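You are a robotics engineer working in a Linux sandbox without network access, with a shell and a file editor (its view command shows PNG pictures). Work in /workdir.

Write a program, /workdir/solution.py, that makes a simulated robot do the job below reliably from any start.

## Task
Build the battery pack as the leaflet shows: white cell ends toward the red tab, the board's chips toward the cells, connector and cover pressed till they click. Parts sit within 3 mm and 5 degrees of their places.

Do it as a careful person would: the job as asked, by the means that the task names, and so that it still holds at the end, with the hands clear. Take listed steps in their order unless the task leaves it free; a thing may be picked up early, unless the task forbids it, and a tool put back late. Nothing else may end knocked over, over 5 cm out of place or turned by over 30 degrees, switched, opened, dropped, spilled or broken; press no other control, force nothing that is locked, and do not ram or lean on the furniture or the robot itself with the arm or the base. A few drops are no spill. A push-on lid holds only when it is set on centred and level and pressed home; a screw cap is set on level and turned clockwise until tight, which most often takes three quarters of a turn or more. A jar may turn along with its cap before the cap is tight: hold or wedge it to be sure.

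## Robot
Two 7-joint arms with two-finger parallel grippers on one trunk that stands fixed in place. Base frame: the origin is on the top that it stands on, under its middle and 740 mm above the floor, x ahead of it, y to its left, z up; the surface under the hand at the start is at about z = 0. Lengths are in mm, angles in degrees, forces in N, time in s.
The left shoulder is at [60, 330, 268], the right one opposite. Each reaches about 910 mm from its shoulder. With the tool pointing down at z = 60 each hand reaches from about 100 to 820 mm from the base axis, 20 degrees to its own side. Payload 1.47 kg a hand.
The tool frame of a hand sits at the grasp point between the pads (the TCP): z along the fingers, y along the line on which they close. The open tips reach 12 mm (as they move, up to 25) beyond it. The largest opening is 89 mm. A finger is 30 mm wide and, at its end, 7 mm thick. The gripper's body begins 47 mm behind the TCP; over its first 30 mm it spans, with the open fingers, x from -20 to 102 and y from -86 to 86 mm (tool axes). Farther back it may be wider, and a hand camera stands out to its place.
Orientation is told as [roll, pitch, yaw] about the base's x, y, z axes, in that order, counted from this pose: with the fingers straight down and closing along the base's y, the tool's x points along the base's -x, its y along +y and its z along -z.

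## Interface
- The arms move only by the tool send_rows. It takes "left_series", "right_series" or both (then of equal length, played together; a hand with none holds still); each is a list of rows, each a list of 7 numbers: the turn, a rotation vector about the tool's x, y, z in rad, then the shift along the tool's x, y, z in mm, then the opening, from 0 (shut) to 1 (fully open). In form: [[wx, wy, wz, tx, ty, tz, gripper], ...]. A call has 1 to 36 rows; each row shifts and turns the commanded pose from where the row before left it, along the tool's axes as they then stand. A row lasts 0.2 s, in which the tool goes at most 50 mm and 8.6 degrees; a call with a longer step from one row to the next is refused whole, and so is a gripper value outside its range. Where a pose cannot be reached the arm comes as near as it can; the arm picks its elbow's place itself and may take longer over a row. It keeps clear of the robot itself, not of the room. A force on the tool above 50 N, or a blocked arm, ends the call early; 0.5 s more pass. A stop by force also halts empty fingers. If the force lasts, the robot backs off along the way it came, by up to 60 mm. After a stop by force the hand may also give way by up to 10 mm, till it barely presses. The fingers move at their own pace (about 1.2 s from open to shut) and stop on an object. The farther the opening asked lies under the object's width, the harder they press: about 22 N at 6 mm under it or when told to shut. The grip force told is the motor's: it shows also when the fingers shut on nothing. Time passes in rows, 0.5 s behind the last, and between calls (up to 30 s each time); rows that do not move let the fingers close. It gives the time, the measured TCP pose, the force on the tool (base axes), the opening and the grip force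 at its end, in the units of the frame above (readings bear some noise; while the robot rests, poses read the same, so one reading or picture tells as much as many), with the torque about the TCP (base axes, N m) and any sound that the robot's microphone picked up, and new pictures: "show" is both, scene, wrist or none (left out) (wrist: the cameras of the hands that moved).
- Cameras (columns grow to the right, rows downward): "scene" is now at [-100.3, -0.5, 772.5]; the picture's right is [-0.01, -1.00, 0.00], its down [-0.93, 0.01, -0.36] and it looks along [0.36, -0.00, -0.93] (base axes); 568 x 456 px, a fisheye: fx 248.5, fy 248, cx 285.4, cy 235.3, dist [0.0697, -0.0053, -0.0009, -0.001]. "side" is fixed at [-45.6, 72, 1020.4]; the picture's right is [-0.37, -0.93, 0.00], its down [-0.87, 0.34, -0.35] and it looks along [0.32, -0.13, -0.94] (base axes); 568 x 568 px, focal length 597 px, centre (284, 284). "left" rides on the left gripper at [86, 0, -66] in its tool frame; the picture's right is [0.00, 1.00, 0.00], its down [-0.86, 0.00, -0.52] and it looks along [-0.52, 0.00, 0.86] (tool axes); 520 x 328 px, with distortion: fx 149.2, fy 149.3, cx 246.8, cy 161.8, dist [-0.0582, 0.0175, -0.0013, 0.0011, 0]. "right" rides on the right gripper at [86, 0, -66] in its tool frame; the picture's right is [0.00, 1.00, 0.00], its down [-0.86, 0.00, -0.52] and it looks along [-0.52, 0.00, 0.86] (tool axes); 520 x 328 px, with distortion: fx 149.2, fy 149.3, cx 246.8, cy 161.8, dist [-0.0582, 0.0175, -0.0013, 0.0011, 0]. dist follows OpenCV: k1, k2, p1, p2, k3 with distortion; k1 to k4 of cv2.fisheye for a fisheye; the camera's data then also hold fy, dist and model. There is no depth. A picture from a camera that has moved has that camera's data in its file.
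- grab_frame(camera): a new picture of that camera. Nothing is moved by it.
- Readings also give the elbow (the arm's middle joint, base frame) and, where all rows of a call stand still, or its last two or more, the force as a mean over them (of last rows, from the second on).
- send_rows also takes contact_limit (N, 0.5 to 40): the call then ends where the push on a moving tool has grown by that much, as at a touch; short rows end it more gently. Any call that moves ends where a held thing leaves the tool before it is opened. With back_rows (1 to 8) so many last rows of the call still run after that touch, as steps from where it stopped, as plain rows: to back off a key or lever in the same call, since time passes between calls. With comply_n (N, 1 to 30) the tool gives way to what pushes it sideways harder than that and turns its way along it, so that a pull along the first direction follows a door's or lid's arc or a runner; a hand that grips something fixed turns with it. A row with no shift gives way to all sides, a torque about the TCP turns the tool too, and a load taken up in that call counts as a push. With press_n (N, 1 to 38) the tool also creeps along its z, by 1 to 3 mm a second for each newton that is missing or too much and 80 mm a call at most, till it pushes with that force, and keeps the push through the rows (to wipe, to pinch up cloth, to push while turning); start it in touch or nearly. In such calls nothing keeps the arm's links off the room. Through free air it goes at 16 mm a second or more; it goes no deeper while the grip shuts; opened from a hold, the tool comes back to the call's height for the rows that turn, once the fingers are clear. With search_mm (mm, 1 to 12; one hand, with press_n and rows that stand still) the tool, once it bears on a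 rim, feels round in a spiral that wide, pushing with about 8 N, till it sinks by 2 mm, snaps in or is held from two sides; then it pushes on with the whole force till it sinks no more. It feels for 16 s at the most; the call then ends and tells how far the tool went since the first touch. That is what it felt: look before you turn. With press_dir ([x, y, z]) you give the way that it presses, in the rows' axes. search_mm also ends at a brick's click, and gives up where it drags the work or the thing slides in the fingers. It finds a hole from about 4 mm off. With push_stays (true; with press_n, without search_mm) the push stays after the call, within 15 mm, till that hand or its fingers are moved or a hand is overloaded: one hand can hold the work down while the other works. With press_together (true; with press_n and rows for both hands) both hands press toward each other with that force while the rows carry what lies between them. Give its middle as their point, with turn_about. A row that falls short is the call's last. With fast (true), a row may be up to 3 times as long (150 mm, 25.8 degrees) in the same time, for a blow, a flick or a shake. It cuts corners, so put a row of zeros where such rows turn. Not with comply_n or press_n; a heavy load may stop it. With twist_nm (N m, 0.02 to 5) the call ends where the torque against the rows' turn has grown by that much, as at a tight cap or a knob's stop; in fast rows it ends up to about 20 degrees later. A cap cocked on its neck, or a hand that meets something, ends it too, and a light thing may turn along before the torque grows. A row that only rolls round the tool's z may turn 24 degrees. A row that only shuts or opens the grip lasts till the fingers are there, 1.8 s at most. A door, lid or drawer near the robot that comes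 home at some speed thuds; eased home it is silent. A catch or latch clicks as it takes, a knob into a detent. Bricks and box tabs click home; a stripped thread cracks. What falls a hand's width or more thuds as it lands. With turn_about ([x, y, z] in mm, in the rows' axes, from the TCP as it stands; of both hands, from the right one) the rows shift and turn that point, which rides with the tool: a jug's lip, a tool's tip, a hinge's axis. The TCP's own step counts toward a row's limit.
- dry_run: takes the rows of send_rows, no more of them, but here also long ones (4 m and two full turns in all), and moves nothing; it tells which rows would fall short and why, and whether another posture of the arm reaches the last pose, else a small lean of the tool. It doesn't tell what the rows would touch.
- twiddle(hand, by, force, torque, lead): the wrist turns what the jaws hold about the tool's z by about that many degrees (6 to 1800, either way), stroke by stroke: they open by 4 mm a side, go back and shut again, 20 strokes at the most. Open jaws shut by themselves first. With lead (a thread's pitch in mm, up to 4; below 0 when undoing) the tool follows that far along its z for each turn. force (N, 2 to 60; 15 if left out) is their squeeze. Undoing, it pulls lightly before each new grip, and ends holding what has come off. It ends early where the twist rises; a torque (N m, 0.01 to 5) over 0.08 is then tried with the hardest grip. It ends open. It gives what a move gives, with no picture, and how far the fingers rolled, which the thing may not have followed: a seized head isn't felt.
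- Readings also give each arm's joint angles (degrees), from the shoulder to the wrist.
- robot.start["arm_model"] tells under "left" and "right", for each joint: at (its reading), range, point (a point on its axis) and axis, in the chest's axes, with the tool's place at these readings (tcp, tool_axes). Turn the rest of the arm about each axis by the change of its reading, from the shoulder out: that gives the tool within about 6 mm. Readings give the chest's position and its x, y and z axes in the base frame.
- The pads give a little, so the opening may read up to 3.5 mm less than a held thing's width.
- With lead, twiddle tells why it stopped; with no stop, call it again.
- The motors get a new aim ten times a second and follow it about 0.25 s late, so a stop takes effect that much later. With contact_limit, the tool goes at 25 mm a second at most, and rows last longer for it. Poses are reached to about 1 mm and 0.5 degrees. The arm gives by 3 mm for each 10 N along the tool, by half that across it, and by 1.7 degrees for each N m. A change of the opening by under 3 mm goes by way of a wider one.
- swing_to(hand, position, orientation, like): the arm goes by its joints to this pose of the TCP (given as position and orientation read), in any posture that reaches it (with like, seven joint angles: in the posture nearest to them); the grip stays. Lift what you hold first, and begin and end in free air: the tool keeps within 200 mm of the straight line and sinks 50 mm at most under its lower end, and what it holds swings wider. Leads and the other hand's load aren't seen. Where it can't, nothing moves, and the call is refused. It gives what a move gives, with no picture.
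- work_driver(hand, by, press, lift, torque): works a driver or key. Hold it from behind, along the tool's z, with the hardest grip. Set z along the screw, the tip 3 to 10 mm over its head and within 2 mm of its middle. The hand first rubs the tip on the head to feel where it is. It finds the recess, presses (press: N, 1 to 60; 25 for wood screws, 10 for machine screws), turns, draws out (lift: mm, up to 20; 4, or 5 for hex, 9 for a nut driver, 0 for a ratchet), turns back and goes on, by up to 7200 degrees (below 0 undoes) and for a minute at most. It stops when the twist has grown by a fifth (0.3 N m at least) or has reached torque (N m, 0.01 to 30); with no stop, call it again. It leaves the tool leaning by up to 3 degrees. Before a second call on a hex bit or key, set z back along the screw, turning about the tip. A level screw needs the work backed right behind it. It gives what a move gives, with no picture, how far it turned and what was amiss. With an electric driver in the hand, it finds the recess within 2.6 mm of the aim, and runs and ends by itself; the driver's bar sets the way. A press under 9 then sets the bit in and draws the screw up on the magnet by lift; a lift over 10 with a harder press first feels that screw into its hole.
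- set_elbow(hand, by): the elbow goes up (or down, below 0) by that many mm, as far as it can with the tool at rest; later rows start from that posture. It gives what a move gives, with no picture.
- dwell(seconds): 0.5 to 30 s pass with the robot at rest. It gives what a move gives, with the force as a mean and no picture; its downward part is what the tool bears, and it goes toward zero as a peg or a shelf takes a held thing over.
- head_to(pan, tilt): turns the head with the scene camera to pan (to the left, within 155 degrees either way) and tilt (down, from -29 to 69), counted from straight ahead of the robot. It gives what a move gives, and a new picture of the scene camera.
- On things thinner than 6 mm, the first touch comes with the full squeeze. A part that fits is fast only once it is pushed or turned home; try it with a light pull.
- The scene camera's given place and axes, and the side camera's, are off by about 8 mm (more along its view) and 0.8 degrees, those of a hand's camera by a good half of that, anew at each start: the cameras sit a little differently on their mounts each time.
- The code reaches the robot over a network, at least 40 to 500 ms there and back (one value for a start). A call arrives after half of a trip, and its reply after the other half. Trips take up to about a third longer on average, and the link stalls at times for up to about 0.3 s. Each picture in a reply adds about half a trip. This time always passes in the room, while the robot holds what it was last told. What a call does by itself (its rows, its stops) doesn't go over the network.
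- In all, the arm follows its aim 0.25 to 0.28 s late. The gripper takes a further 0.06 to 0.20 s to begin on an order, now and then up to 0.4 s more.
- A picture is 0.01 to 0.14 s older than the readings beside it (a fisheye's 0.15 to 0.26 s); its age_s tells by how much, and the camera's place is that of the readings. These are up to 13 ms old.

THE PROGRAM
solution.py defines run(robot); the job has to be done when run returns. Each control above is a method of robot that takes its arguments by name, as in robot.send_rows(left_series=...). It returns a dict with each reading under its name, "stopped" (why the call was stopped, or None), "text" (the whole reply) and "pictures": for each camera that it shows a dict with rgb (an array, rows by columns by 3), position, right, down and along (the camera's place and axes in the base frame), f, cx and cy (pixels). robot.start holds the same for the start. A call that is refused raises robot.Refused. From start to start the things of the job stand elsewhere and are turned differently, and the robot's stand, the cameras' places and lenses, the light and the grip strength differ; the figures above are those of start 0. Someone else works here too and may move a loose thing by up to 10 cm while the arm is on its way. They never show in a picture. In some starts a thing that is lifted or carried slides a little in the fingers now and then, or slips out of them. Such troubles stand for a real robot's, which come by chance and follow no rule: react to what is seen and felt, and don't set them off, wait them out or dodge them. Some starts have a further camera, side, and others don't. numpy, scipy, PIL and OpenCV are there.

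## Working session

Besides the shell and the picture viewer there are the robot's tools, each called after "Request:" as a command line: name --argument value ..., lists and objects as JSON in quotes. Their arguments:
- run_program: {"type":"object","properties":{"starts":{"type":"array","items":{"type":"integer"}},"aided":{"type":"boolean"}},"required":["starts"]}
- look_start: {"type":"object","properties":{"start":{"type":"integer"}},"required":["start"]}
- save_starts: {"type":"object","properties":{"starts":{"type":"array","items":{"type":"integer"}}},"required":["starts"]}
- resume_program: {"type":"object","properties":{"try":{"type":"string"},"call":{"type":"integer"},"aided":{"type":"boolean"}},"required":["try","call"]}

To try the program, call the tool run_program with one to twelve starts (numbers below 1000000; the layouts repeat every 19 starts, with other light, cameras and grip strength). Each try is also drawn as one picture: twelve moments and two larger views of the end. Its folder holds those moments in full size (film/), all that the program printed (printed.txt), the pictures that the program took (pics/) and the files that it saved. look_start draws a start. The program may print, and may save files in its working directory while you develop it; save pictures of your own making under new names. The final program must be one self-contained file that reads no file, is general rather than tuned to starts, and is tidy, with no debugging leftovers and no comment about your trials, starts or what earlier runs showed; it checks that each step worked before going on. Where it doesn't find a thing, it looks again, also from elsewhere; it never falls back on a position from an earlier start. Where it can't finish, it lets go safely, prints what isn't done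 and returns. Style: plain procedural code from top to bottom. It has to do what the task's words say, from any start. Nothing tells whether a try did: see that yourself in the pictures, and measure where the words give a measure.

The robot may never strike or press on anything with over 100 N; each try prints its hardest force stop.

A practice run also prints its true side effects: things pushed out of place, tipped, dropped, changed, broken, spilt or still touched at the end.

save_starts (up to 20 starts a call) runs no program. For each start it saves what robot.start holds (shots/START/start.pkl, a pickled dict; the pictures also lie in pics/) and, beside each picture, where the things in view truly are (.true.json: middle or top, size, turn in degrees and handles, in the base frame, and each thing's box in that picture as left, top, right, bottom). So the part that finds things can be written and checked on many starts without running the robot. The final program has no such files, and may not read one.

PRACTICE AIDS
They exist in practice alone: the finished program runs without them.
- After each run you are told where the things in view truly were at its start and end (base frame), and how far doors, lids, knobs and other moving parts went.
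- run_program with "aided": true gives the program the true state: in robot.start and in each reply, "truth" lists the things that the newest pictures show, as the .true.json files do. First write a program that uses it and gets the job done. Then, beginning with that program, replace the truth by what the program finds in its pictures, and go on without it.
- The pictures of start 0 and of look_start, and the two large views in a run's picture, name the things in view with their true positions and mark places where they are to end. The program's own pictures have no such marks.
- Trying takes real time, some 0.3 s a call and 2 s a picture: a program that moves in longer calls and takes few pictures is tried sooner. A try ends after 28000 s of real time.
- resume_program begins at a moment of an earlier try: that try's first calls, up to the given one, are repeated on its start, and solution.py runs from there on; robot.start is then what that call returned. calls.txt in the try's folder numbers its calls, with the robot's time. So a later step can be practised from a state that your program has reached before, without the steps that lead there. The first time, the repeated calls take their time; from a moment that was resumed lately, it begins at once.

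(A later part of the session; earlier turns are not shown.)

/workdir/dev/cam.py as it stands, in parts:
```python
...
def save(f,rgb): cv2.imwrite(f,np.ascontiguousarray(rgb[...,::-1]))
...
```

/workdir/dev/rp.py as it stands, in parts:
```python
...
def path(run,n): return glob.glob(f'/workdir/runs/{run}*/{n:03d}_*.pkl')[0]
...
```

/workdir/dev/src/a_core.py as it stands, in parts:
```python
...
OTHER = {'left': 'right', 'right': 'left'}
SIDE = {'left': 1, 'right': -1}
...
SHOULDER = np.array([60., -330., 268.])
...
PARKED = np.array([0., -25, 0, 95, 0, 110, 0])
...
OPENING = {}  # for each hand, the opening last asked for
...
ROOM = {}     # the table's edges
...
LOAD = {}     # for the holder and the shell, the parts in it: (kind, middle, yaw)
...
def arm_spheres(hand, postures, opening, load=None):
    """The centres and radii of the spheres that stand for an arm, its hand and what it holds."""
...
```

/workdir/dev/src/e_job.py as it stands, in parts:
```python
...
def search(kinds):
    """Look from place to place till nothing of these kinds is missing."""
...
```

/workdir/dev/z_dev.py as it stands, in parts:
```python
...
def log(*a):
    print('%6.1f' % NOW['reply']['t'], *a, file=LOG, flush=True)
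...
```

View /workdir/tmp/a.png

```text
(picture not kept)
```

View /workdir/tmp/b.png

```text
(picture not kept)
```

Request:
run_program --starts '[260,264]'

```text
start 260: the program ran to its end; ended at 694 s after 488 calls; force stops 0; side effects: none; picture: runs/048_start260/film.png
truly, at the start (base frame, mm): battery shell middle [208.0, 96.0, 6.0], turned -136.0 degrees; battery cell middle [353.0, 356.0, 13.0], turned 121.0 degrees; battery cell middle [519.0, 379.0, 9.0], turned -35.0 degrees; battery cell middle [437.0, 326.0, 9.0], turned 28.0 degrees; battery cell middle [269.0, 221.0, 9.0], turned -145.0 degrees; battery cell middle [165.0, 389.0, 9.0], turned -11.0 degrees; battery cell middle [48.0, 229.0, 9.0], turned 62.0 degrees; contact plate middle [323.0, -104.0, 13.0], turned -101.0 degrees; contact plate middle [316.0, -143.0, 13.0], turned -101.0 degrees; contact plate middle [308.0, -182.0, 13.0], turned -101.0 degrees; contact plate middle [301.0, -222.0, 13.0], turned -101.0 degrees; protection board middle [376.0, -175.0, 13.0], turned -101.0 degrees; connector block middle [226.0, -169.0, 8.0], turned 131.0 degrees; battery cover middle [384.0, 92.0, 10.0], turned -95.0 degrees; leaflet middle [569.0, 67.0, 133.0], turned -88.0 degrees; ribbed cell holder middle [320.0, 352.0, 4.0], turned -90.0 degrees
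truly, at the end (base frame, mm): battery shell middle [210.0, 96.0, 6.0], turned -136.0 degrees; battery cell middle [198.0, 119.0, 12.0], turned -136.0 degrees; battery cell middle [267.0, 154.0, 12.0], turned -135.0 degrees; battery cell middle [214.0, 103.0, 12.0], turned -136.0 degrees; battery cell middle [252.0, 171.0, 12.0], turned -136.0 degrees; battery cell middle [162.0, 51.0, 12.0], turned -136.0 degrees; battery cell middle [146.0, 68.0, 12.0], turned -136.0 degrees; contact plate middle [286.0, 188.0, 12.0], turned -136.0 degrees; contact plate middle [233.0, 137.0, 12.0], turned 44.0 degrees; contact plate middle [180.0, 86.0, 12.0], turned 44.0 degrees; contact plate middle [127.0, 34.0, 12.0], turned 44.0 degrees; protection board middle [223.0, 94.0, 12.0], turned -136.0 degrees; connector block middle [192.0, 40.0, 11.0], turned 44.0 degrees; battery cover middle [208.0, 109.0, 16.0], turned -136.0 degrees
Setback: the right arm finds no way.
Setback: the right arm finds no way.
Setback: the right arm finds no way.
Setback: the right arm finds no way.
Setback: the right arm finds no way.
Setback: the right arm finds no way.
Setback: the right arm finds no way.
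Setback: the left arm finds no way.

start 264: the program ran to its end; ended at 668 s after 418 calls; force stops 0; side effects: none; picture: runs/048_start264/film.png
truly, at the start (base frame, mm): battery shell middle [323.0, 15.0, 6.0], turned -91.0 degrees; battery cell middle [72.0, 131.0, 9.0], turned -35.0 degrees; battery cell middle [110.0, 419.0, 9.0], turned 177.0 degrees; battery cell middle [537.0, 372.0, 9.0], turned -1.0 degrees; battery cell middle [116.0, 68.0, 9.0], turned 11.0 degrees; battery cell middle [222.0, 74.0, 9.0], turned -86.0 degrees; battery cell middle [455.0, 349.0, 9.0], turned 58.0 degrees; contact plate middle [235.0, -164.0, 13.0], turned -119.0 degrees; contact plate middle [215.0, -199.0, 13.0], turned -119.0 degrees; contact plate middle [196.0, -234.0, 13.0], turned -119.0 degrees; contact plate middle [177.0, -269.0, 13.0], turned -119.0 degrees; protection board middle [263.0, -248.0, 13.0], turned -119.0 degrees; connector block middle [149.0, -50.0, 8.0], turned -156.0 degrees; battery cover middle [410.0, 36.0, 10.0], turned -89.0 degrees; leaflet middle [565.0, 51.0, 133.0], turned -90.0 degrees; ribbed cell holder middle [320.0, 302.0, 4.0], turned -90.0 degrees
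truly, at the end (base frame, mm): battery shell middle [326.0, 16.0, 6.0], turned -92.0 degrees; battery cell middle [322.0, -49.0, 12.0], turned -92.0 degrees; battery cell middle [300.0, -49.0, 12.0], turned -91.0 degrees; battery cell middle [326.0, 98.0, 12.0], turned -92.0 degrees; battery cell middle [302.0, 24.0, 12.0], turned -92.0 degrees; battery cell middle [304.0, 98.0, 12.0], turned -92.0 degrees; battery cell middle [324.0, 24.0, 12.0], turned -92.0 degrees; contact plate middle [312.0, -13.0, 12.0], turned 88.0 degrees; contact plate middle [314.0, 61.0, 12.0], turned -91.0 degrees; contact plate middle [316.0, 135.0, 12.0], turned -92.0 degrees; contact plate middle [310.0, -86.0, 12.0], turned -92.0 degrees; protection board middle [337.0, 24.0, 12.0], turned -92.0 degrees; connector block middle [352.0, -37.0, 11.0], turned -92.0 degrees; battery cover middle [315.0, 24.0, 16.0], turned -92.0 degrees
Setback: the right arm finds no way.
```

```bash
cd /workdir; grep -n "SETBACK\|no travel\|REFUSED\|pick \|DONE\|set_down\|STOP" runs/048_start260/log.txt | cut -c1-230; echo; grep -n "SETBACK\|no travel\|REFUSED" runs/048_start264/log.txt | cut -c1-230
```

```text
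43:  95.5 pick plate right cost 1.0 grip 0.0 (322.7 -103.5 13.0|-10.4) [ 40.8  -7.3  -0.  153.2  -0.   34.1  51.2]
53: 130.5 fill DONE 1 plate
56: 132.5 pick plate right cost 0.0 grip 0.0 (315.8 -142.9 13.0|-10.4) [ 36.2 -13.1  -0.  159.   -0.   34.1  46.6]
73: 177.9 fill DONE 2 plate
76: 179.8 pick plate right cost 0.4 grip 0.0 (308.3 -182.4 13.0|-10.4) [ 30.7 -19.1   0.  164.3   0.   34.8  41.1]
87: 211.0 fill DONE 3 plate
90: 212.8 pick plate left cost 1.1 grip 0.0 (301.1 -221.8 13.0|-10.4) [  66.4   34.8   -0.    93.9    0.    51.3 -124. ]
104: 255.2 fill DONE 4 plate
106: 258.1 pick board left cost 0.4 grip 0.0 (376.0 -174.5 13.0|-100.4) [ 57.9  33.6  -0.   96.    0.   50.5 -42.5]
116: 288.8 fill DONE 5 board
119: 290.9 pick cell left cost 1.0 grip 0.0 (519.4 379.9 9.0|-33.8) [ -6.2  11.9  -0.  129.5   0.   38.7  50. ]
132: 327.3 fill DONE 6 cell
134: 330.4 pick cell right cost 1.0 grip 0.0 (269.4 221.8 9.0|-144.4) [ 69.2  32.6  -0.   97.5   0.   49.9 -56.4]
151: 366.6 fill DONE 7 cell
153: 368.7 pick cell left cost 1.8 grip 0.0 (436.6 325.7 9.0|28.1) [  0.6  -2.    0.  147.4   0.   34.7 118.7]
170: 405.4 fill DONE 8 cell
173: 408.7 pick cell left cost 4.4 grip 0.0 (352.8 356.6 13.0|120.5) [  12.7  -18.9  -20.   163.2  -11.1   35.2 -146.7]
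186: 444.6 fill DONE 9 cell
189: 447.9 pick cell left cost 7.4 grip 6.1 (164.2 389.5 9.0|-9.2) [-28.4 -13.7  22.7 160.9  -6.1  70.4 -13.2]
194: 462.1 set_down (455.2 370.0 30.1|-99.2)
196: 470.5 pick cell left cost 0.3 grip 0.0 (460.6 401.0 9.0|-99.0) [-10.1   3.    0.  141.2  -0.   35.7 -19.1]
208: 504.8 fill DONE 10 cell
210: 507.8 pick cell right cost 15.1 grip 2.5 (46.9 230.2 9.0|62.3) [  43.2   32.5   53.4  119.7  -64.6   38.1 -102. ]
211: 514.7 REFUSED swing_to it found no way there; nothing moved [  43.2   32.5   53.4  119.7  -64.6   38.1 -102. ] [ 22.3   3.6  26.1 107.5 -32.4  74.  -84.4]
212: 516.0 REFUSED swing_to it found no way there; nothing moved [  43.2   32.5   53.4  119.7  -64.6   38.1 -102. ] [ 33.   18.   39.6 113.6 -48.6  56.2 -93.1]
213: 517.9 REFUSED swing_to it found no way there; nothing moved [  43.2   32.5   53.4  119.7  -64.6   38.1 -102. ] [ 38.5  25.2  46.1 116.6 -56.6  47.1 -97.5]
214: 517.9 SETBACK the right arm finds no way #70
215: 517.9   no travel right [ 38.5  25.2  46.1 116.6 -56.6  47.1 -97.5] [  43.2   32.5   53.4  119.7  -64.6   38.1 -102. ] [133.5  36.   79.4 137.8   0.4  32.3]
216: 517.9 pick cell right cost 14.4 grip 4.2 (46.9 230.2 9.0|62.3) [  69.3   22.8   21.5  117.3    1.3   36.9 -154.4]
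217: 517.9 REFUSED swing_to it found no way there; nothing moved [  69.3   22.8   21.5  117.3    1.3   36.9 -154.4] [ 38.5  25.2  46.1 116.6 -56.6  47.1 -97.5]
218: 517.9 REFUSED swing_to it found no way there; nothing moved [  53.9   24.    33.8  117.   -27.6   42.  -126. ] [ 38.5  25.2  46.1 116.6 -56.6  47.1 -97.5]
219: 517.9 REFUSED swing_to it found no way there; nothing moved [  46.2   24.6   39.9  116.8  -42.1   44.5 -111.7] [ 38.5  25.2  46.1 116.6 -56.6  47.1 -97.5]
220: 517.9 SETBACK the right arm finds no way #70
221: 517.9   no travel right [ 38.5  25.2  46.1 116.6 -56.6  47.1 -97.5] [  69.3   22.8   21.5  117.3    1.3   36.9 -154.4] [133.5  36.   79.4 138.5   1.3  33.1]
222: 517.9 pick cell right cost 15.1 grip 4.2 (46.9 230.2 9.0|62.3) [  32.2   42.    63.1  114.9  -40.2   45.7 -126.4]
223: 517.9 REFUSED swing_to it found no way there; nothing moved [  32.2   42.    63.1  114.9  -40.2   45.7 -126.4] [ 38.5  25.2  46.1 116.6 -56.6  47.1 -97.5]
224: 517.9 REFUSED swing_to it found no way there; nothing moved [  35.4   33.6   54.6  115.8  -48.4   46.4 -112. ] [ 38.5  25.2  46.1 116.6 -56.6  47.1 -97.5]
225: 517.9 SETBACK the right arm finds no way #70
226: 517.9   no travel right [ 38.5  25.2  46.1 116.6 -56.6  47.1 -97.5] [  32.2   42.    63.1  114.9  -40.2   45.7 -126.4] [133.5  36.   79.4 137.8   1.3  33.1]
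227: 517.9 pick cell right cost 16.8 grip 4.2 (46.9 230.2 9.0|62.3) [  24.1   61.9   78.7  112.5  -62.5   61.  -114.4]
228: 517.9 REFUSED swing_to it found no way there; nothing moved [  24.1   61.9   78.7  112.5  -62.5   61.  -114.4] [ 38.5  25.2  46.1 116.6 -56.6  47.1 -97.5]
229: 517.9 REFUSED swing_to it found no way there; nothing moved [  31.3   43.6   62.4  114.5  -59.6   54.  -106. ] [ 38.5  25.2  46.1 116.6 -56.6  47.1 -97.5]
230: 517.9 REFUSED swing_to it found no way there; nothing moved [  34.9   34.4   54.3  115.6  -58.1   50.6 -101.7] [ 38.5  25.2  46.1 116.6 -56.6  47.1 -97.5]
231: 517.9 SETBACK the right arm finds no way #70
232: 517.9   no travel right [ 38.5  25.2  46.1 116.6 -56.6  47.1 -97.5] [  24.1   61.9   78.7  112.5  -62.5   61.  -114.4] [133.5  36.   79.4 138.6   1.3  33.1]
233: 517.9 pick cell right cost 17.3 grip 2.5 (46.9 230.2 9.0|62.3) [  25.8   87.2   94.3  118.7 -105.3   89.6  -98. ]
234: 523.2 REFUSED swing_to it found no way there; nothing moved [  25.8   87.2   94.3  118.7 -105.3   89.6  -98. ] [ -5.5  39.   75.2 111.  -41.1  84.1 -77.4]
236: 524.6 REFUSED swing_to it found no way there; nothing moved [  25.8   87.2   94.3  118.7 -105.3   89.6  -98. ] [ 10.2  60.5  83.3 114.9 -71.3  84.4 -88. ]
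237: 524.6 REFUSED swing_to it found no way there; nothing moved [ 17.8  75.5  89.8 116.7 -89.5  88.5 -92.6] [ 10.2  60.5  83.3 114.9 -71.3  84.4 -88. ]
238: 524.6 SETBACK the right arm finds no way #70
239: 524.6   no travel right [ 10.2  60.5  83.3 114.9 -71.3  84.4 -88. ] [  25.8   87.2   94.3  118.7 -105.3   89.6  -98. ] [137.9  75.4  29.5 135.5   4.9  32.3]
240: 524.6 pick cell right cost 17.7 grip 2.5 (46.9 230.2 9.0|62.3) [-136.8  -32.5 -126.6  119.7  -64.6   38.1 -102. ]
241: 524.6 SETBACK the right arm finds no way #70
242: 524.6   no travel right [ 10.2  60.5  83.3 114.9 -71.3  84.4 -88. ] [-136.8  -32.5 -126.6  119.7  -64.6   38.1 -102. ] [137.9  75.4  29.5 137.8   0.4  32.3]
243: 524.6 pick cell right cost 17.7 grip 4.2 (46.9 230.2 9.0|62.3) [-142.4  -35.9 -124.   115.9  -30.8   41.8 -132.4]
244: 524.6 SETBACK the right arm finds no way #70
245: 524.6   no travel right [ 10.2  60.5  83.3 114.9 -71.3  84.4 -88. ] [-142.4  -35.9 -124.   115.9  -30.8   41.8 -132.4] [137.9  75.4  29.5 137.7   1.3  33.1]
246: 524.6 pick cell left cost 17.8 grip 4.1 (46.9 230.2 9.0|62.3) [ 52.4 -82.8  69.8 172.2  52.1  96.2 -58.2]
248: 548.3 REFUSED swing_to it found no way there; nothing moved [ 52.4 -82.8  69.8 172.2  52.1  96.2 -58.2] [-14.3 -76.4 -15.  129.6   7.1 151.4 -67.9]
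249: 550.6 REFUSED swing_to it found no way there; nothing moved [ 52.4 -82.8  69.8 172.2  52.1  96.2 -58.2] [ 57.6 -90.   29.9 154.6  37.4 110.8 -19.1]
250: 551.8 REFUSED swing_to it found no way there; nothing moved [ 52.4 -82.8  69.8 172.2  52.1  96.2 -58.2] [ 57.  -84.1  49.  163.7  43.6 101.5 -36.8]
252: 552.9 REFUSED swing_to it found no way there; nothing moved [ 52.4 -82.8  69.8 172.2  52.1  96.2 -58.2] [ 55.7 -81.1  58.2 168.3  46.7  97.  -46.3]
253: 552.9 SETBACK the left arm finds no way #70
254: 552.9   no travel left [ 55.7 -81.1  58.2 168.3  46.7  97.  -46.3] [ 52.4 -82.8  69.8 172.2  52.1  96.2 -58.2] [433.2  37.   87.1 390.1  28.   32.3]
255: 552.9 pick cell left cost 17.8 grip 6.1 (46.9 230.2 9.0|62.3) [ 62.4 -29.8  52.9 166.4  14.3  74.3 -24. ]
258: 563.8 set_down (277.7 55.5 30.1|-117.7)
260: 576.6 pick cell left cost 2.9 grip 0.0 (280.1 60.6 9.0|62.4) [ 50.7  -7.1  -0.  153.   -0.   34.1  23.2]
273: 611.7 fill DONE 11 cell
275: 614.7 pick connector left cost 0.0 grip 0.0 (225.7 -169.8 8.0|131.8) [ 71.7  22.   -0.  114.5   0.   43.5  23.4]
287: 646.5 fill DONE 12 connector
288: 646.5 pick cover right cost 1.0 grip 0.0 (384.4 92.0 9.5|84.8) [ 52.5  22.9   0.  113.1  -0.   44.  -32.4]
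301: 692.0 fill DONE 13 cover

189: 476.8 REFUSED swing_to it found no way there; nothing moved [ 66.9  21.4  19.3 115.4   1.   57.2  30.8] [ 30.9  -1.8  12.  105.4   0.8  83.5  35.3]
190: 478.4 REFUSED swing_to it found no way there; nothing moved [ 66.9  21.4  19.3 115.4   1.   57.2  30.8] [ 48.4   9.8  16.4 110.3   0.3  70.4  33.7]
191: 479.7 REFUSED swing_to it found no way there; nothing moved [ 66.9  21.4  19.3 115.4   1.   57.2  30.8] [ 58.1  15.6  17.4 113.    0.8  63.7  32. ]
192: 479.7 SETBACK the right arm finds no way #64
193: 479.7   no travel right [ 58.1  15.6  17.4 113.    0.8  63.7  32. ] [ 66.9  21.4  19.3 115.4   1.   57.2  30.8] [168.6  74.2 111.8 175.5  21.5  42. ]
```

```bash
cd /workdir; sed -n 884,920p tmp/final_1400.py; cat dev/mock.py | head -80
```

```text
    inside = cv2.erode(layer(view, 'pale dark'), np.ones((5, 5)))
    layers = {**dict.fromkeys(view['layers'], 0 * steel), 'pale': steel * inside, 'table': 0.6 - (steel - 0.4) * inside}
    boxes = [(pose, np.add(size, 3)) for pose, size in boxes_of(holder)[1 + len(SLOTS):]]
    return matches({**view, 'layers': layers}, 'stray plate', holder['pose'][:2, 3], 100, boxes)


def marks_on(view, pose, length):
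    """How strongly the brightness varies along a line."""
    line = apply(pose, table_grid(np.arange(-length / 2, length / 2, 0.5), (-1, 0, 1)))
    light = np.log(sample(view, view['rgb'].mean(-1), line).mean(1) + 8)
    return np.std(light - gaussian_filter1d(light, length / 4))


def measure_table(view):
    """Find the table's edges, erring inward; walls stand along the front one and, clear of the arm, the right one."""
    xs, ys = np.arange(-400, 1000, 4), np.arange(-1000, 1000, 4)
    points = table_grid(xs, ys)
    blue = (sample(view, layer(view, 'table'), points) > 0.5) & ~hidden(view, points)
    blue = cv2.morphologyEx(blue.astype(np.uint8), cv2.MORPH_OPEN, np.ones((9, 9), np.uint8))
    xs, ys = xs[blue.sum(1) > 25], ys[blue.sum(0) > 20]
    ROOM.update(back=xs[0] + 20, front=xs[-1] - 20, right=min(ys[0] + 20, SHOULDER[1] - 180), left=ys[-1] - 20)


# ---------------------------------------------------------------- planning

def approach(hand, pose, opening, skip=(), load=None):
    """The cost of coming down on a tool pose and the posture above it; None if it cannot be done."""
    spheres = hand_spheres(opening)
    points, radii = apply(pose, spheres[:, :3]), spheres[:, 3]
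    if min(room_gap(points, radii).min(), body_gap(points, radii).min(), table_gap(points, radii, skip).min() + 1) < 0:
        return None
    postures = postures_for(hand, pose)
    postures = postures[in_range(postures)]
    postures = postures[np.argsort(strain(hand, postures))]
    for batch in (postures[:3], postures[3:40]):
        if not len(batch):
            break
import sys,os,copy,pickle,time
sys.path.insert(0,'/workdir/dev')
from layouts import truth
os.makedirs('/workdir/tmp/mock',exist_ok=True); 
def go(s):
    os.makedirs(f'/workdir/tmp/mock/{s}',exist_ok=True); os.chdir(f'/workdir/tmp/mock/{s}')
    G={}; exec(compile(open('/workdir/solution.py').read(),'solution.py','exec'),G); G['keep']=lambda *a:None
    np=G['np']; Rotation=G['Rotation']
    class R:
        class Refused(Exception): pass
        def __init__(s_):
            st=pickle.load(open(f'/workdir/shots/{s}/start.pkl','rb')); s_.q={h:np.array(st[h+'_joint angles']) for h in('left','right')}
            s_.T=copy.deepcopy(truth(s)); s_.w={'left':88.7,'right':88.7}; s_.held={}; s_.t=0; s_.start=s_.reply()
        def pose(s_,h): return G['links'](h,s_.q[h])[0,3]
        def reply(s_):
            r={'t':s_.t,'stopped':None,'pictures':{},'heard':'snap'}
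            for h in s_.q:
                P=s_.pose(h); r[h+'_position']=P[:3,3]; r[h+'_orientation']=Rotation.from_matrix((P@G['DOWN'])[:3,:3]).as_euler('xyz',degrees=True); r[h+'_joint angles']=s_.q[h]; r[h+'_width']=s_.w[h]; r[h+'_wrist_force']=0
                if h in s_.held:
                    o,L=s_.held[h]; W=P@L; o['centre']=list(W[:3,3]); o['yaw']=G['heading'](W[:3,0])
            r['truth']=s_.T; return r
        def grab_frame(s_,camera): return s_.reply()
        def swing_to(s_,hand,position,orientation,like):
            s_.t+=np.abs(s_.q[hand]-like).max()/50+.7; s_.q[hand]=np.array(like); return s_.reply()
        def send_rows(s_,**k):
            for h in s_.q:
                P=s_.pose(h)
                for row in k.get(h+'_series',[]):
                    P=P@G['twist'](np.degrees(row[:3]),row[3:6]); q=G['nearest_posture'](h,P,s_.q[h]); s_.t+=.2
                    if q is not None: s_.q[h]=q
                    if row[6]==0 and h not in s_.held:
                        o=min((o for o in s_.T if 'holder' not in o['name']),key=lambda o:np.linalg.norm(o['centre'][:2]-P[:2,3])); L=np.linalg.inv(P)@G['level'](*o['centre'],o['yaw']); s_.held[h]=o,L; s_.w[h]=abs(L[1,:3])@o['size']
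                    elif row[6]>0:
                        s_.reply()
                        if h in s_.held and 'cell' in s_.held[h][0]['name'] and s_.held[h][0]['centre'][2]>20: s_.held[h][0]['centre'][2]=12
                        s_.held.pop(h,None); s_.w[h]=row[6]*89
            s_.t+=.7; return s_.reply()
    t=time.time(); r=R(); G['run'](r); print(s,'cpu %.0f robot %.0f'%(time.time()-t,r.t)); os.system("grep -E 'FAIL|SETB|fetch|shell|now|calib|None' log.txt | cut -c1-150| head -12")
for s in sys.argv[1:]: go(int(s))
```

```bash
cd /workdir/dev; cat > rf5.py <<'E'
from rp import *
OPENING.update(left=60,right=60); LOAD.update(holder=[],shell=[]); ROOM.update(right=-600,left=600,back=-90,front=680)
def parts(hand,q,op=40):
    P,R=arm_spheres(hand,q,op); P=P[0]; x,y,z=P.T; s=SIDE[hand]
    col=lambda sg: np.hypot(np.hypot(x-SHOULDER[0],y+sg*SHOULDER[1]),np.maximum(z-SHOULDER[2],0))-72-R
    own=col(s)[11:]; oth=col(-s); trunk=np.min([np.hypot(x,y)-32,np.hypot(x+z/8,y)-np.interp(z,(400,650),(25,50)),np.hypot(np.maximum(np.hypot(x,y)-50,0),np.maximum(z-15,0))],0)-R
    o,S=arm_spheres(OTHER[hand],PARKED,60); d=np.linalg.norm(P[R>9,None]-o[0,S>9],axis=-1)-R[R>9,None]-S[S>9]
    return np.array([own.min(),oth.min(),trunk.min(),d.min()]),(int(own.argmin())+11,int(oth.argmin()),int(trunk.argmin()))
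num=lambda s: np.array(s.split(),float)
ref=[];acc=[]
for f in sorted(glob.glob('/workdir/runs/0[234]*/log.txt')):
    L=open(f).read().split('\n'); hand=None
    for i,l in enumerate(L):
        m=re.search(r'pick (.*) (left|right) cost.*\[(.*)\]',l)
        if m: hand=m[2]
        if 'no travel' in l and any('REFUSED swing' in k for k in L[i-3:i]):
            h=l.split()[3]; a,b=re.findall(r'\[([^\]]*)\]',l)[:2]; ref.append((f[14:26],h,num(a),num(b)))
    for p in glob.glob(os.path.dirname(f)+'/[0-9][0-9][0-9]_[lr]*.pkl'):
        pass
for r,h,a,b in ref: print(r,h,'got to',parts(h,a)[0],'goal',*parts(h,b),b)
E
python3 rf5.py | cut -c1-220; for s in 13 32 51 70 89 108 127 146 165 184 203 222 241; do for f in ../runs/*_start$s/log.txt; do [ -f $f ] && echo $f && grep -E "pick cell.*\((4[0-9]|5[0-2])\.[0-9] 2[23]" $f | cut -c1-150; done; done
```

```text
027_start106 left got to [237.7  34.2  33.4  37.4] goal [237.1  28.9  27.5  32.8] (11, 74, 8) [ 67.   18.8  17.6 120.5  -8.4  41.8  78.1]
028_start100 left got to [308.  492.3  -0.8 269.3] goal [264.2  62.  -15.   72.3] (11, 75, 12) [147.1  37.4 -48.3 107.1   6.8  69.  -48.6]
028_start100 left got to [247.   32.5  34.5  43.9] goal [240.5  19.9  10.3  24.9] (11, 79, 12) [ 57.4  21.8  35.7 118.9  -4.2  55.2  40.4]
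029_start111 right got to [ 12.6 453.2 143.1 391.8] goal [  1.1 416.1 113.9 370.1] (76, 7, 10) [-21.6 -92.4   7.  171.1   7.2 101.2 -20.5]
029_start127 right got to [245.2  38.6  58.9  36.5] goal [239.    8.5   0.3  28.6] (11, 21, 16) [  43.2   32.6   53.6  119.6  -64.7   38.4 -101.4]
032_start110 right got to [248.5  42.6  29.5  51.8] goal [245.8  13.5   7.6  23.9] (11, 46, 10) [ 73.2  22.8  10.2 116.4  16.2  34.9 105.7]
032_start131 right got to [252.9  86.5  55.9  80.1] goal [247.9  21.2  20.2  21.2] (11, 78, 10) [ 67.   21.4  19.3 115.4   1.   57.2  30.8]
032_start131 left got to [ 45.9 394.6 112.2 341.5] goal [  6.1 394.3 144.5 364.5] (46, 4, 4) [-124.5  -52.4   58.   170.4   39.    85.1  -23.3]
032_start131 left got to [ 45.9 394.6 112.2 341.5] goal [  6.1 394.3 144.5 364.5] (46, 4, 4) [-124.5  -52.4   58.   170.4   39.    85.1  -23.3]
032_start131 left got to [ 45.9 394.6 112.2 341.5] goal [  6.1 394.3 144.5 364.5] (46, 4, 4) [-124.5  -52.4   58.   170.4   39.    85.1  -23.3]
032_start131 left got to [ 45.9 394.6 112.2 341.5] goal [  6.1 394.3 144.5 364.5] (46, 4, 4) [-124.5  -52.4   58.   170.4   39.    85.1  -23.3]
032_start131 left got to [ 45.9 394.6 112.2 341.5] goal [  6.1 394.3 144.5 364.5] (46, 4, 4) [-124.5  -52.4   58.   170.4   39.    85.1  -23.3]
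032_start131 left got to [ 45.9 394.6 112.2 341.5] goal [  6.1 394.3 144.5 364.5] (46, 4, 4) [-124.5  -52.4   58.   170.4   39.    85.1  -23.3]
032_start131 left got to [ 45.9 394.6 112.2 341.5] goal [  6.1 394.3 144.5 364.5] (46, 4, 4) [-124.5  -52.4   58.   170.4   39.    85.1  -23.3]
032_start131 left got to [ 45.9 394.6 112.2 341.5] goal [  6.1 394.3 144.5 364.5] (46, 4, 4) [-124.5  -52.4   58.   170.4   39.    85.1  -23.3]
032_start131 left got to [ 45.9 394.6 112.2 341.5] goal [  6.1 394.3 144.5 364.5] (46, 4, 4) [-124.5  -52.4   58.   170.4   39.    85.1  -23.3]
032_start131 left got to [ 45.9 394.6 112.2 341.5] goal [  6.1 394.3 144.5 364.5] (46, 4, 4) [-124.5  -52.4   58.   170.4   39.    85.1  -23.3]
032_start131 left got to [ 45.9 394.6 112.2 341.5] goal [  6.1 394.3 144.5 364.5] (46, 4, 4) [-124.5  -52.4   58.   170.4   39.    85.1  -23.3]
032_start131 left got to [ 45.9 394.6 112.2 341.5] goal [  6.1 394.3 144.5 364.5] (46, 4, 4) [-124.5  -52.4   58.   170.4   39.    85.1  -23.3]
032_start131 left got to [ 45.9 394.6 112.2 341.5] goal [  6.1 394.3 144.5 364.5] (46, 4, 4) [-124.5  -52.4   58.   170.4   39.    85.1  -23.3]
032_start131 left got to [ 45.9 394.6 112.2 341.5] goal [  6.1 394.3 144.5 364.5] (46, 4, 4) [-124.5  -52.4   58.   170.4   39.    85.1  -23.3]
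032_start131 left got to [ 45.9 394.6 112.2 341.5] goal [  6.1 394.3 144.5 364.5] (46, 4, 4) [-124.5  -52.4   58.   170.4   39.    85.1  -23.3]
032_start131 left got to [ 45.9 394.6 112.2 341.5] goal [  6.1 394.3 144.5 364.5] (46, 4, 4) [-124.5  -52.4   58.   170.4   39.    85.1  -23.3]
032_start131 left got to [ 45.9 394.6 112.2 341.5] goal [  6.1 394.3 144.5 364.5] (46, 4, 4) [-124.5  -52.4   58.   170.4   39.    85.1  -23.3]
037_start215 right got to [252.1  37.7   3.9  22.4] goal [253.5  35.1  29.9  19.2] (11, 19, 10) [ 58.9  25.2  24.8 112.6 -14.6  45.2 136.8]
037_start226 right got to [253.1  85.7  55.2  79.1] goal [247.9  21.8  20.3  21.6] (11, 78, 10) [ 66.9  21.4  19.3 115.4   1.   57.2  30.9]
037_start226 left got to [ 65.2 384.3  91.5 327. ] goal [  7.7 394.7 143.3 363.5] (46, 4, 4) [-124.1  -51.9   58.1  170.1   39.    84.9  -22.8]
039_start228 left got to [225.1 124.9  69.1 128.5] goal [212.2  41.2  47.2  32.7] (11, 78, 14) [ 80.3   5.6  -4.  131.5  29.9  34.1 -76.5]
041_start239 right got to [264.5  93.4  85.3  83.7] goal [250.7  51.6  35.7  32.2] (11, 18, 16) [ 40.8  22.   49.9 114.  -38.6  66.3 134.7]
041_start241 right got to [248.3  31.   47.3  34.5] goal [243.1  17.1   7.9   3. ] (11, 77, 12) [  69.    22.5   21.7  117.7    1.3   36.8 -154.6]
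041_start241 right got to [248.3  21.9  43.7  27.3] goal [248.1  16.9  41.    2.9] (11, 77, 16) [  31.9   41.8   63.2  115.3  -40.2   45.6 -126.6]
041_start241 right got to [248.3  21.9  43.7  27.3] goal [253.1  16.5  53.5   2.8] (11, 77, 16) [  23.8   61.6   78.7  112.8  -62.3   60.8 -114.6]
041_start241 left got to [ 72.8 340.5  49.2 335.2] goal [ 28.7 343.8  50.7 325.9] (21, 78, 78) [ 51.8 -82.5  69.9 172.   52.1  95.9 -58.4]
041_start245 right got to [252.9  86.4  58.7  79.8] goal [247.9  21.6  20.2  21.5] (11, 78, 10) [ 67.   21.4  19.2 115.4   1.   57.2  30.7]
041_start245 left got to [ 64.7 384.7  92.5 327.6] goal [  7.8 395.2 144.3 364.3] (46, 4, 4) [-124.4  -52.    58.2  170.1   39.    84.9  -23.1]
048_start260 right got to [245.4  38.7  59.3  36.1] goal [238.8   8.6   0.5  28.7] (11, 21, 16) [  43.2   32.5   53.4  119.7  -64.6   38.1 -102. ]
048_start260 right got to [245.4  38.7  59.3  36.1] goal [243.9  15.6   7.7   1.2] (11, 77, 12) [  69.3   22.8   21.5  117.3    1.3   36.9 -154.4]
048_start260 right got to [245.4  38.7  59.3  36.1] goal [248.9  15.1  42.1   1.2] (11, 77, 16) [  32.2   42.    63.1  114.9  -40.2   45.7 -126.4]
048_start260 right got to [245.4  38.7  59.3  36.1] goal [253.7  15.5  54.    1.4] (11, 77, 16) [  24.1   61.9   78.7  112.5  -62.5   61.  -114.4]
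048_start260 right got to [248.9  89.9 100.2  75.5] goal [241.    8.5   4.7  28.5] (11, 21, 16) [  25.8   87.2   94.3  118.7 -105.3   89.6  -98. ]
048_start260 left got to [ 53.5 332.4  37.  323.4] goal [ 27.6 345.3  52.2 327.5] (21, 78, 78) [ 52.4 -82.8  69.8 172.2  52.1  96.2 -58.2]
048_start264 right got to [252.7  86.4  55.5  79.9] goal [247.9  21.7  20.3  21.6] (11, 78, 10) [ 66.9  21.4  19.3 115.4   1.   57.2  30.8]
../runs/012_start32/log.txt
../runs/016_start70/log.txt
../runs/017_start89/log.txt
 504.9 pick cell right cost 11.4 grip 4.7 (47.2 230.4 9.0|62.4) [  48.4   27.8   42.7  118.2  -12.8   36.2 -145.6]
 520.5 pick cell right cost 11.2 grip 4.7 (47.2 230.4 9.0|62.4) [  35.3   36.5   57.4  117.   -30.4   40.1 -133.6]
 526.3 pick cell right cost 11.6 grip 4.7 (47.2 230.4 9.0|62.4) [  64.2   23.    26.1  118.5    1.6   35.4 -155.6]
 532.4 pick cell right cost 12.6 grip 4.7 (47.2 230.4 9.0|62.4) [  26.1   50.4   70.6  115.   -49.9   49.4 -121.6]
 540.7 pick cell right cost 13.5 grip 4.7 (47.2 230.4 9.0|62.4) [  22.7   61.6   78.4  113.7  -61.6   58.4 -115.6]
 606.0 pick cell left cost 12.9 grip 5.6 (47.2 230.4 9.0|62.4) [ 51.  -80.9  70.2 170.9  52.2  94.8 -57.8]
 616.8 pick cell left cost 13.0 grip 5.6 (47.2 230.4 9.0|62.4) [ 55.6 -71.2  65.5 172.   47.1  86.8 -51.8]
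 621.9 pick cell left cost 13.3 grip 5.6 (47.2 230.4 9.0|62.4) [-129.    80.9 -109.8  170.9   52.2   94.8  -57.8]
 643.4 pick cell left cost 13.3 grip 5.6 (47.6 229.9 9.0|62.5) [-129.3   80.9 -109.7  170.8   52.2   94.7  -58. ]
 667.8 pick cell left cost 13.3 grip 5.6 (47.6 229.9 9.0|62.2) [-129.2   80.9 -109.7  170.9   52.2   94.7  -58.1]
 695.6 pick cell left cost 13.3 grip 5.6 (47.4 230.1 9.0|62.5) [-129.2   80.9 -109.7  170.9   52.2   94.7  -57.9]
 723.2 pick cell left cost 13.3 grip 5.6 (47.6 230.2 9.0|62.3) [-129.1   80.9 -109.7  170.9   52.2   94.7  -58. ]
 747.9 pick cell left cost 13.3 grip 5.6 (47.4 230.0 9.0|62.3) [-129.2   80.9 -109.7  170.9   52.2   94.7  -58. ]
 773.5 pick cell left cost 13.3 grip 5.6 (47.5 229.6 9.0|62.3) [-129.3   80.8 -109.7  170.8   52.2   94.6  -58. ]
 799.3 pick cell left cost 13.3 grip 5.6 (47.6 229.9 9.0|62.4) [-129.2   80.9 -109.7  170.9   52.2   94.7  -58. ]
 826.6 pick cell left cost 13.3 grip 5.6 (47.9 230.0 9.0|62.3) [-129.3   80.9 -109.7  170.9   52.2   94.7  -58.1]
 851.9 pick cell left cost 13.3 grip 5.6 (47.4 229.9 9.0|62.3) [-129.2   80.8 -109.7  170.8   52.2   94.7  -58. ]
 876.3 pick cell left cost 13.3 grip 5.6 (47.8 229.7 9.0|62.3) [-129.3   80.9 -109.7  170.8   52.2   94.7  -58.1]
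 903.0 pick cell left cost 13.3 grip 5.6 (47.7 229.8 9.0|62.6) [-129.4   80.8 -109.7  170.8   52.2   94.7  -58. ]
 926.5 pick cell left cost 13.3 grip 5.6 (47.7 229.9 9.0|62.2) [-129.2   80.9 -109.7  170.9   52.2   94.7  -58.1]
 952.2 pick cell left cost 13.3 grip 5.6 (47.5 229.8 9.0|62.2) [-129.2   80.9 -109.7  170.8   52.2   94.7  -58.1]
 979.1 pick cell left cost 13.3 grip 5.6 (47.9 229.9 9.0|62.2) [-129.2   80.9 -109.7  170.9   52.2   94.7  -58.2]
1003.7 pick cell left cost 13.3 grip 5.6 (47.5 229.8 9.0|62.5) [-129.3   80.8 -109.7  170.8   52.2   94.7  -57.9]
1028.3 pick cell left cost 13.3 grip 5.6 (47.6 230.0 9.0|62.4) [-129.3   80.9 -109.7  170.8   52.2   94.7  -58. ]
1051.7 pick cell left cost 13.3 grip 5.6 (47.8 229.8 9.0|62.1) [-129.2   80.9 -109.7  170.9   52.2   94.7  -58.2]
../runs/019_start108/log.txt
../runs/029_start127/log.txt
 660.9 pick cell right cost 15.1 grip 2.5 (47.4 230.1 9.0|61.8) [  43.2   32.6   53.6  119.6  -64.7   38.4 -101.4]
 674.0 pick cell left cost 16.9 grip 4.5 (47.4 230.1 9.0|61.8) [ 51.7 -81.7  70.1 171.4  52.2  95.3 -58.4]
../runs/041_start241/log.txt
 699.2 pick cell right cost 15.1 grip 4.2 (47.4 228.7 9.0|62.4) [  69.    22.5   21.7  117.7    1.3   36.8 -154.6]
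 712.5 pick cell right cost 14.7 grip 4.2 (47.4 228.7 9.0|62.4) [  31.9   41.8   63.2  115.3  -40.2   45.6 -126.6]
 718.4 pick cell right cost 16.4 grip 4.2 (47.4 228.7 9.0|62.4) [  23.8   61.6   78.7  112.8  -62.3   60.8 -114.6]
 722.5 pick cell right cost 17.3 grip 4.2 (47.4 228.7 9.0|62.4) [-142.7  -35.7 -123.8  116.2  -30.7   41.7 -132.6]
 722.5 pick cell left cost 17.4 grip 4.1 (47.4 228.7 9.0|62.4) [ 51.8 -82.5  69.9 172.   52.1  95.9 -58.4]
 752.9 pick cell left cost 17.5 grip 6.1 (47.4 228.7 9.0|62.4) [ 61.5 -29.7  53.4 166.1  14.3  74.2 -24.2]
../runs/042_start241/log.txt
```

```bash
cd /workdir; python3 - <<'E'
from PIL import Image
import numpy as np
W=Image.new('RGB',(2000,1500))
def crop(f,box,s,at,g=.55):
    im=Image.open(f).convert('RGB').crop(box); im=im.resize((int(im.width*s),int(im.height*s)),Image.BICUBIC).point(lambda v:int(255*(v/255)**g)); W.paste(im,at)
crop('runs/047_start264/pics/179_left.png',(150,110,420,200),7,(0,0))
crop('runs/047_start264/pics/124_left.png',(85,135,340,210),7,(0,640))
crop('runs/047_start264/pics/369_right.png',(0,0,150,160),2,(0,1175))
crop('runs/047_start260/pics/339_left.png',(270,30,410,190),2,(320,1175))
W.save('tmp/a.png')
E
cat runs/047_start264/calls.txt | sed -n 95,135p | tr '\n' ';'; grep -n "DONE 1 \|DONE 2 \|pick plate" runs/048_start264/log.txt | head; ls runs/048_start264/*.pkl | sed -n 28,40p
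```

```text
95 173.1 s swing_to;96 174.4 s send_rows;97 178.9 s swing_to;98 179.8 s send_rows;99 181.0 s send_rows;100 182.0 s send_rows;101 184.1 s send_rows;102 185.5 s send_rows;103 186.9 s send_rows;104 188.2 s send_rows;105 189.4 s send_rows;106 190.9 s swing_to;107 191.8 s send_rows;108 194.1 s send_rows;109 195.7 s swing_to;110 196.6 s send_rows;111 197.6 s send_rows;112 199.7 s send_rows;113 201.3 s send_rows;114 202.8 s send_rows;115 204.3 s send_rows;116 205.5 s send_rows;117 207.3 s swing_to;118 208.3 s send_rows;119 210.8 s swing_to;120 211.8 s send_rows;121 212.7 s send_rows;122 214.9 s send_rows;123 216.4 s send_rows;124 218.0 s send_rows;125 219.4 s send_rows;126 220.5 s send_rows;127 224.3 s swing_to;128 228.0 s swing_to;129 229.0 s send_rows;130 229.9 s send_rows;131 232.1 s send_rows;132 233.5 s send_rows;133 235.0 s send_rows;134 236.4 s send_rows;135 237.6 s send_rows;43: 110.7 pick plate left cost 0.0 grip 0.0 (195.0 -235.4 13.0|-28.8) [ 76.6  31.1   0.  100.   -0.   48.9  47.8]
54: 145.1 fill DONE 1 plate
58: 148.2 pick plate left cost 0.0 grip 0.0 (215.3 -199.5 13.0|-29.0) [  73.7   26.1   -0.   108.1    0.    45.8 -135.3]
71: 186.7 fill DONE 2 plate
74: 188.9 pick plate left cost 0.0 grip 0.0 (235.2 -164.5 13.0|-28.9) [ 70.5  21.7   0.  114.9  -0.   43.4  41.6]
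89: 229.6 pick plate left cost 8.7 grip 3.3 (176.5 -269.7 13.0|-29.0) [69.4 42.8  9.5 80.1  1.1 64.3 47.2]
runs/048_start264/028_left.pkl
runs/048_start264/029_left.pkl
runs/048_start264/030_left.pkl
runs/048_start264/031_left.pkl
runs/048_start264/032_left.pkl
runs/048_start264/033_left.pkl
runs/048_start264/034_left.pkl
runs/048_start264/035_left.pkl
runs/048_start264/036_left.pkl
runs/048_start264/037_left.pkl
runs/048_start264/038_left.pkl
runs/048_start264/039_left.pkl
runs/048_start264/040_left.pkl
```

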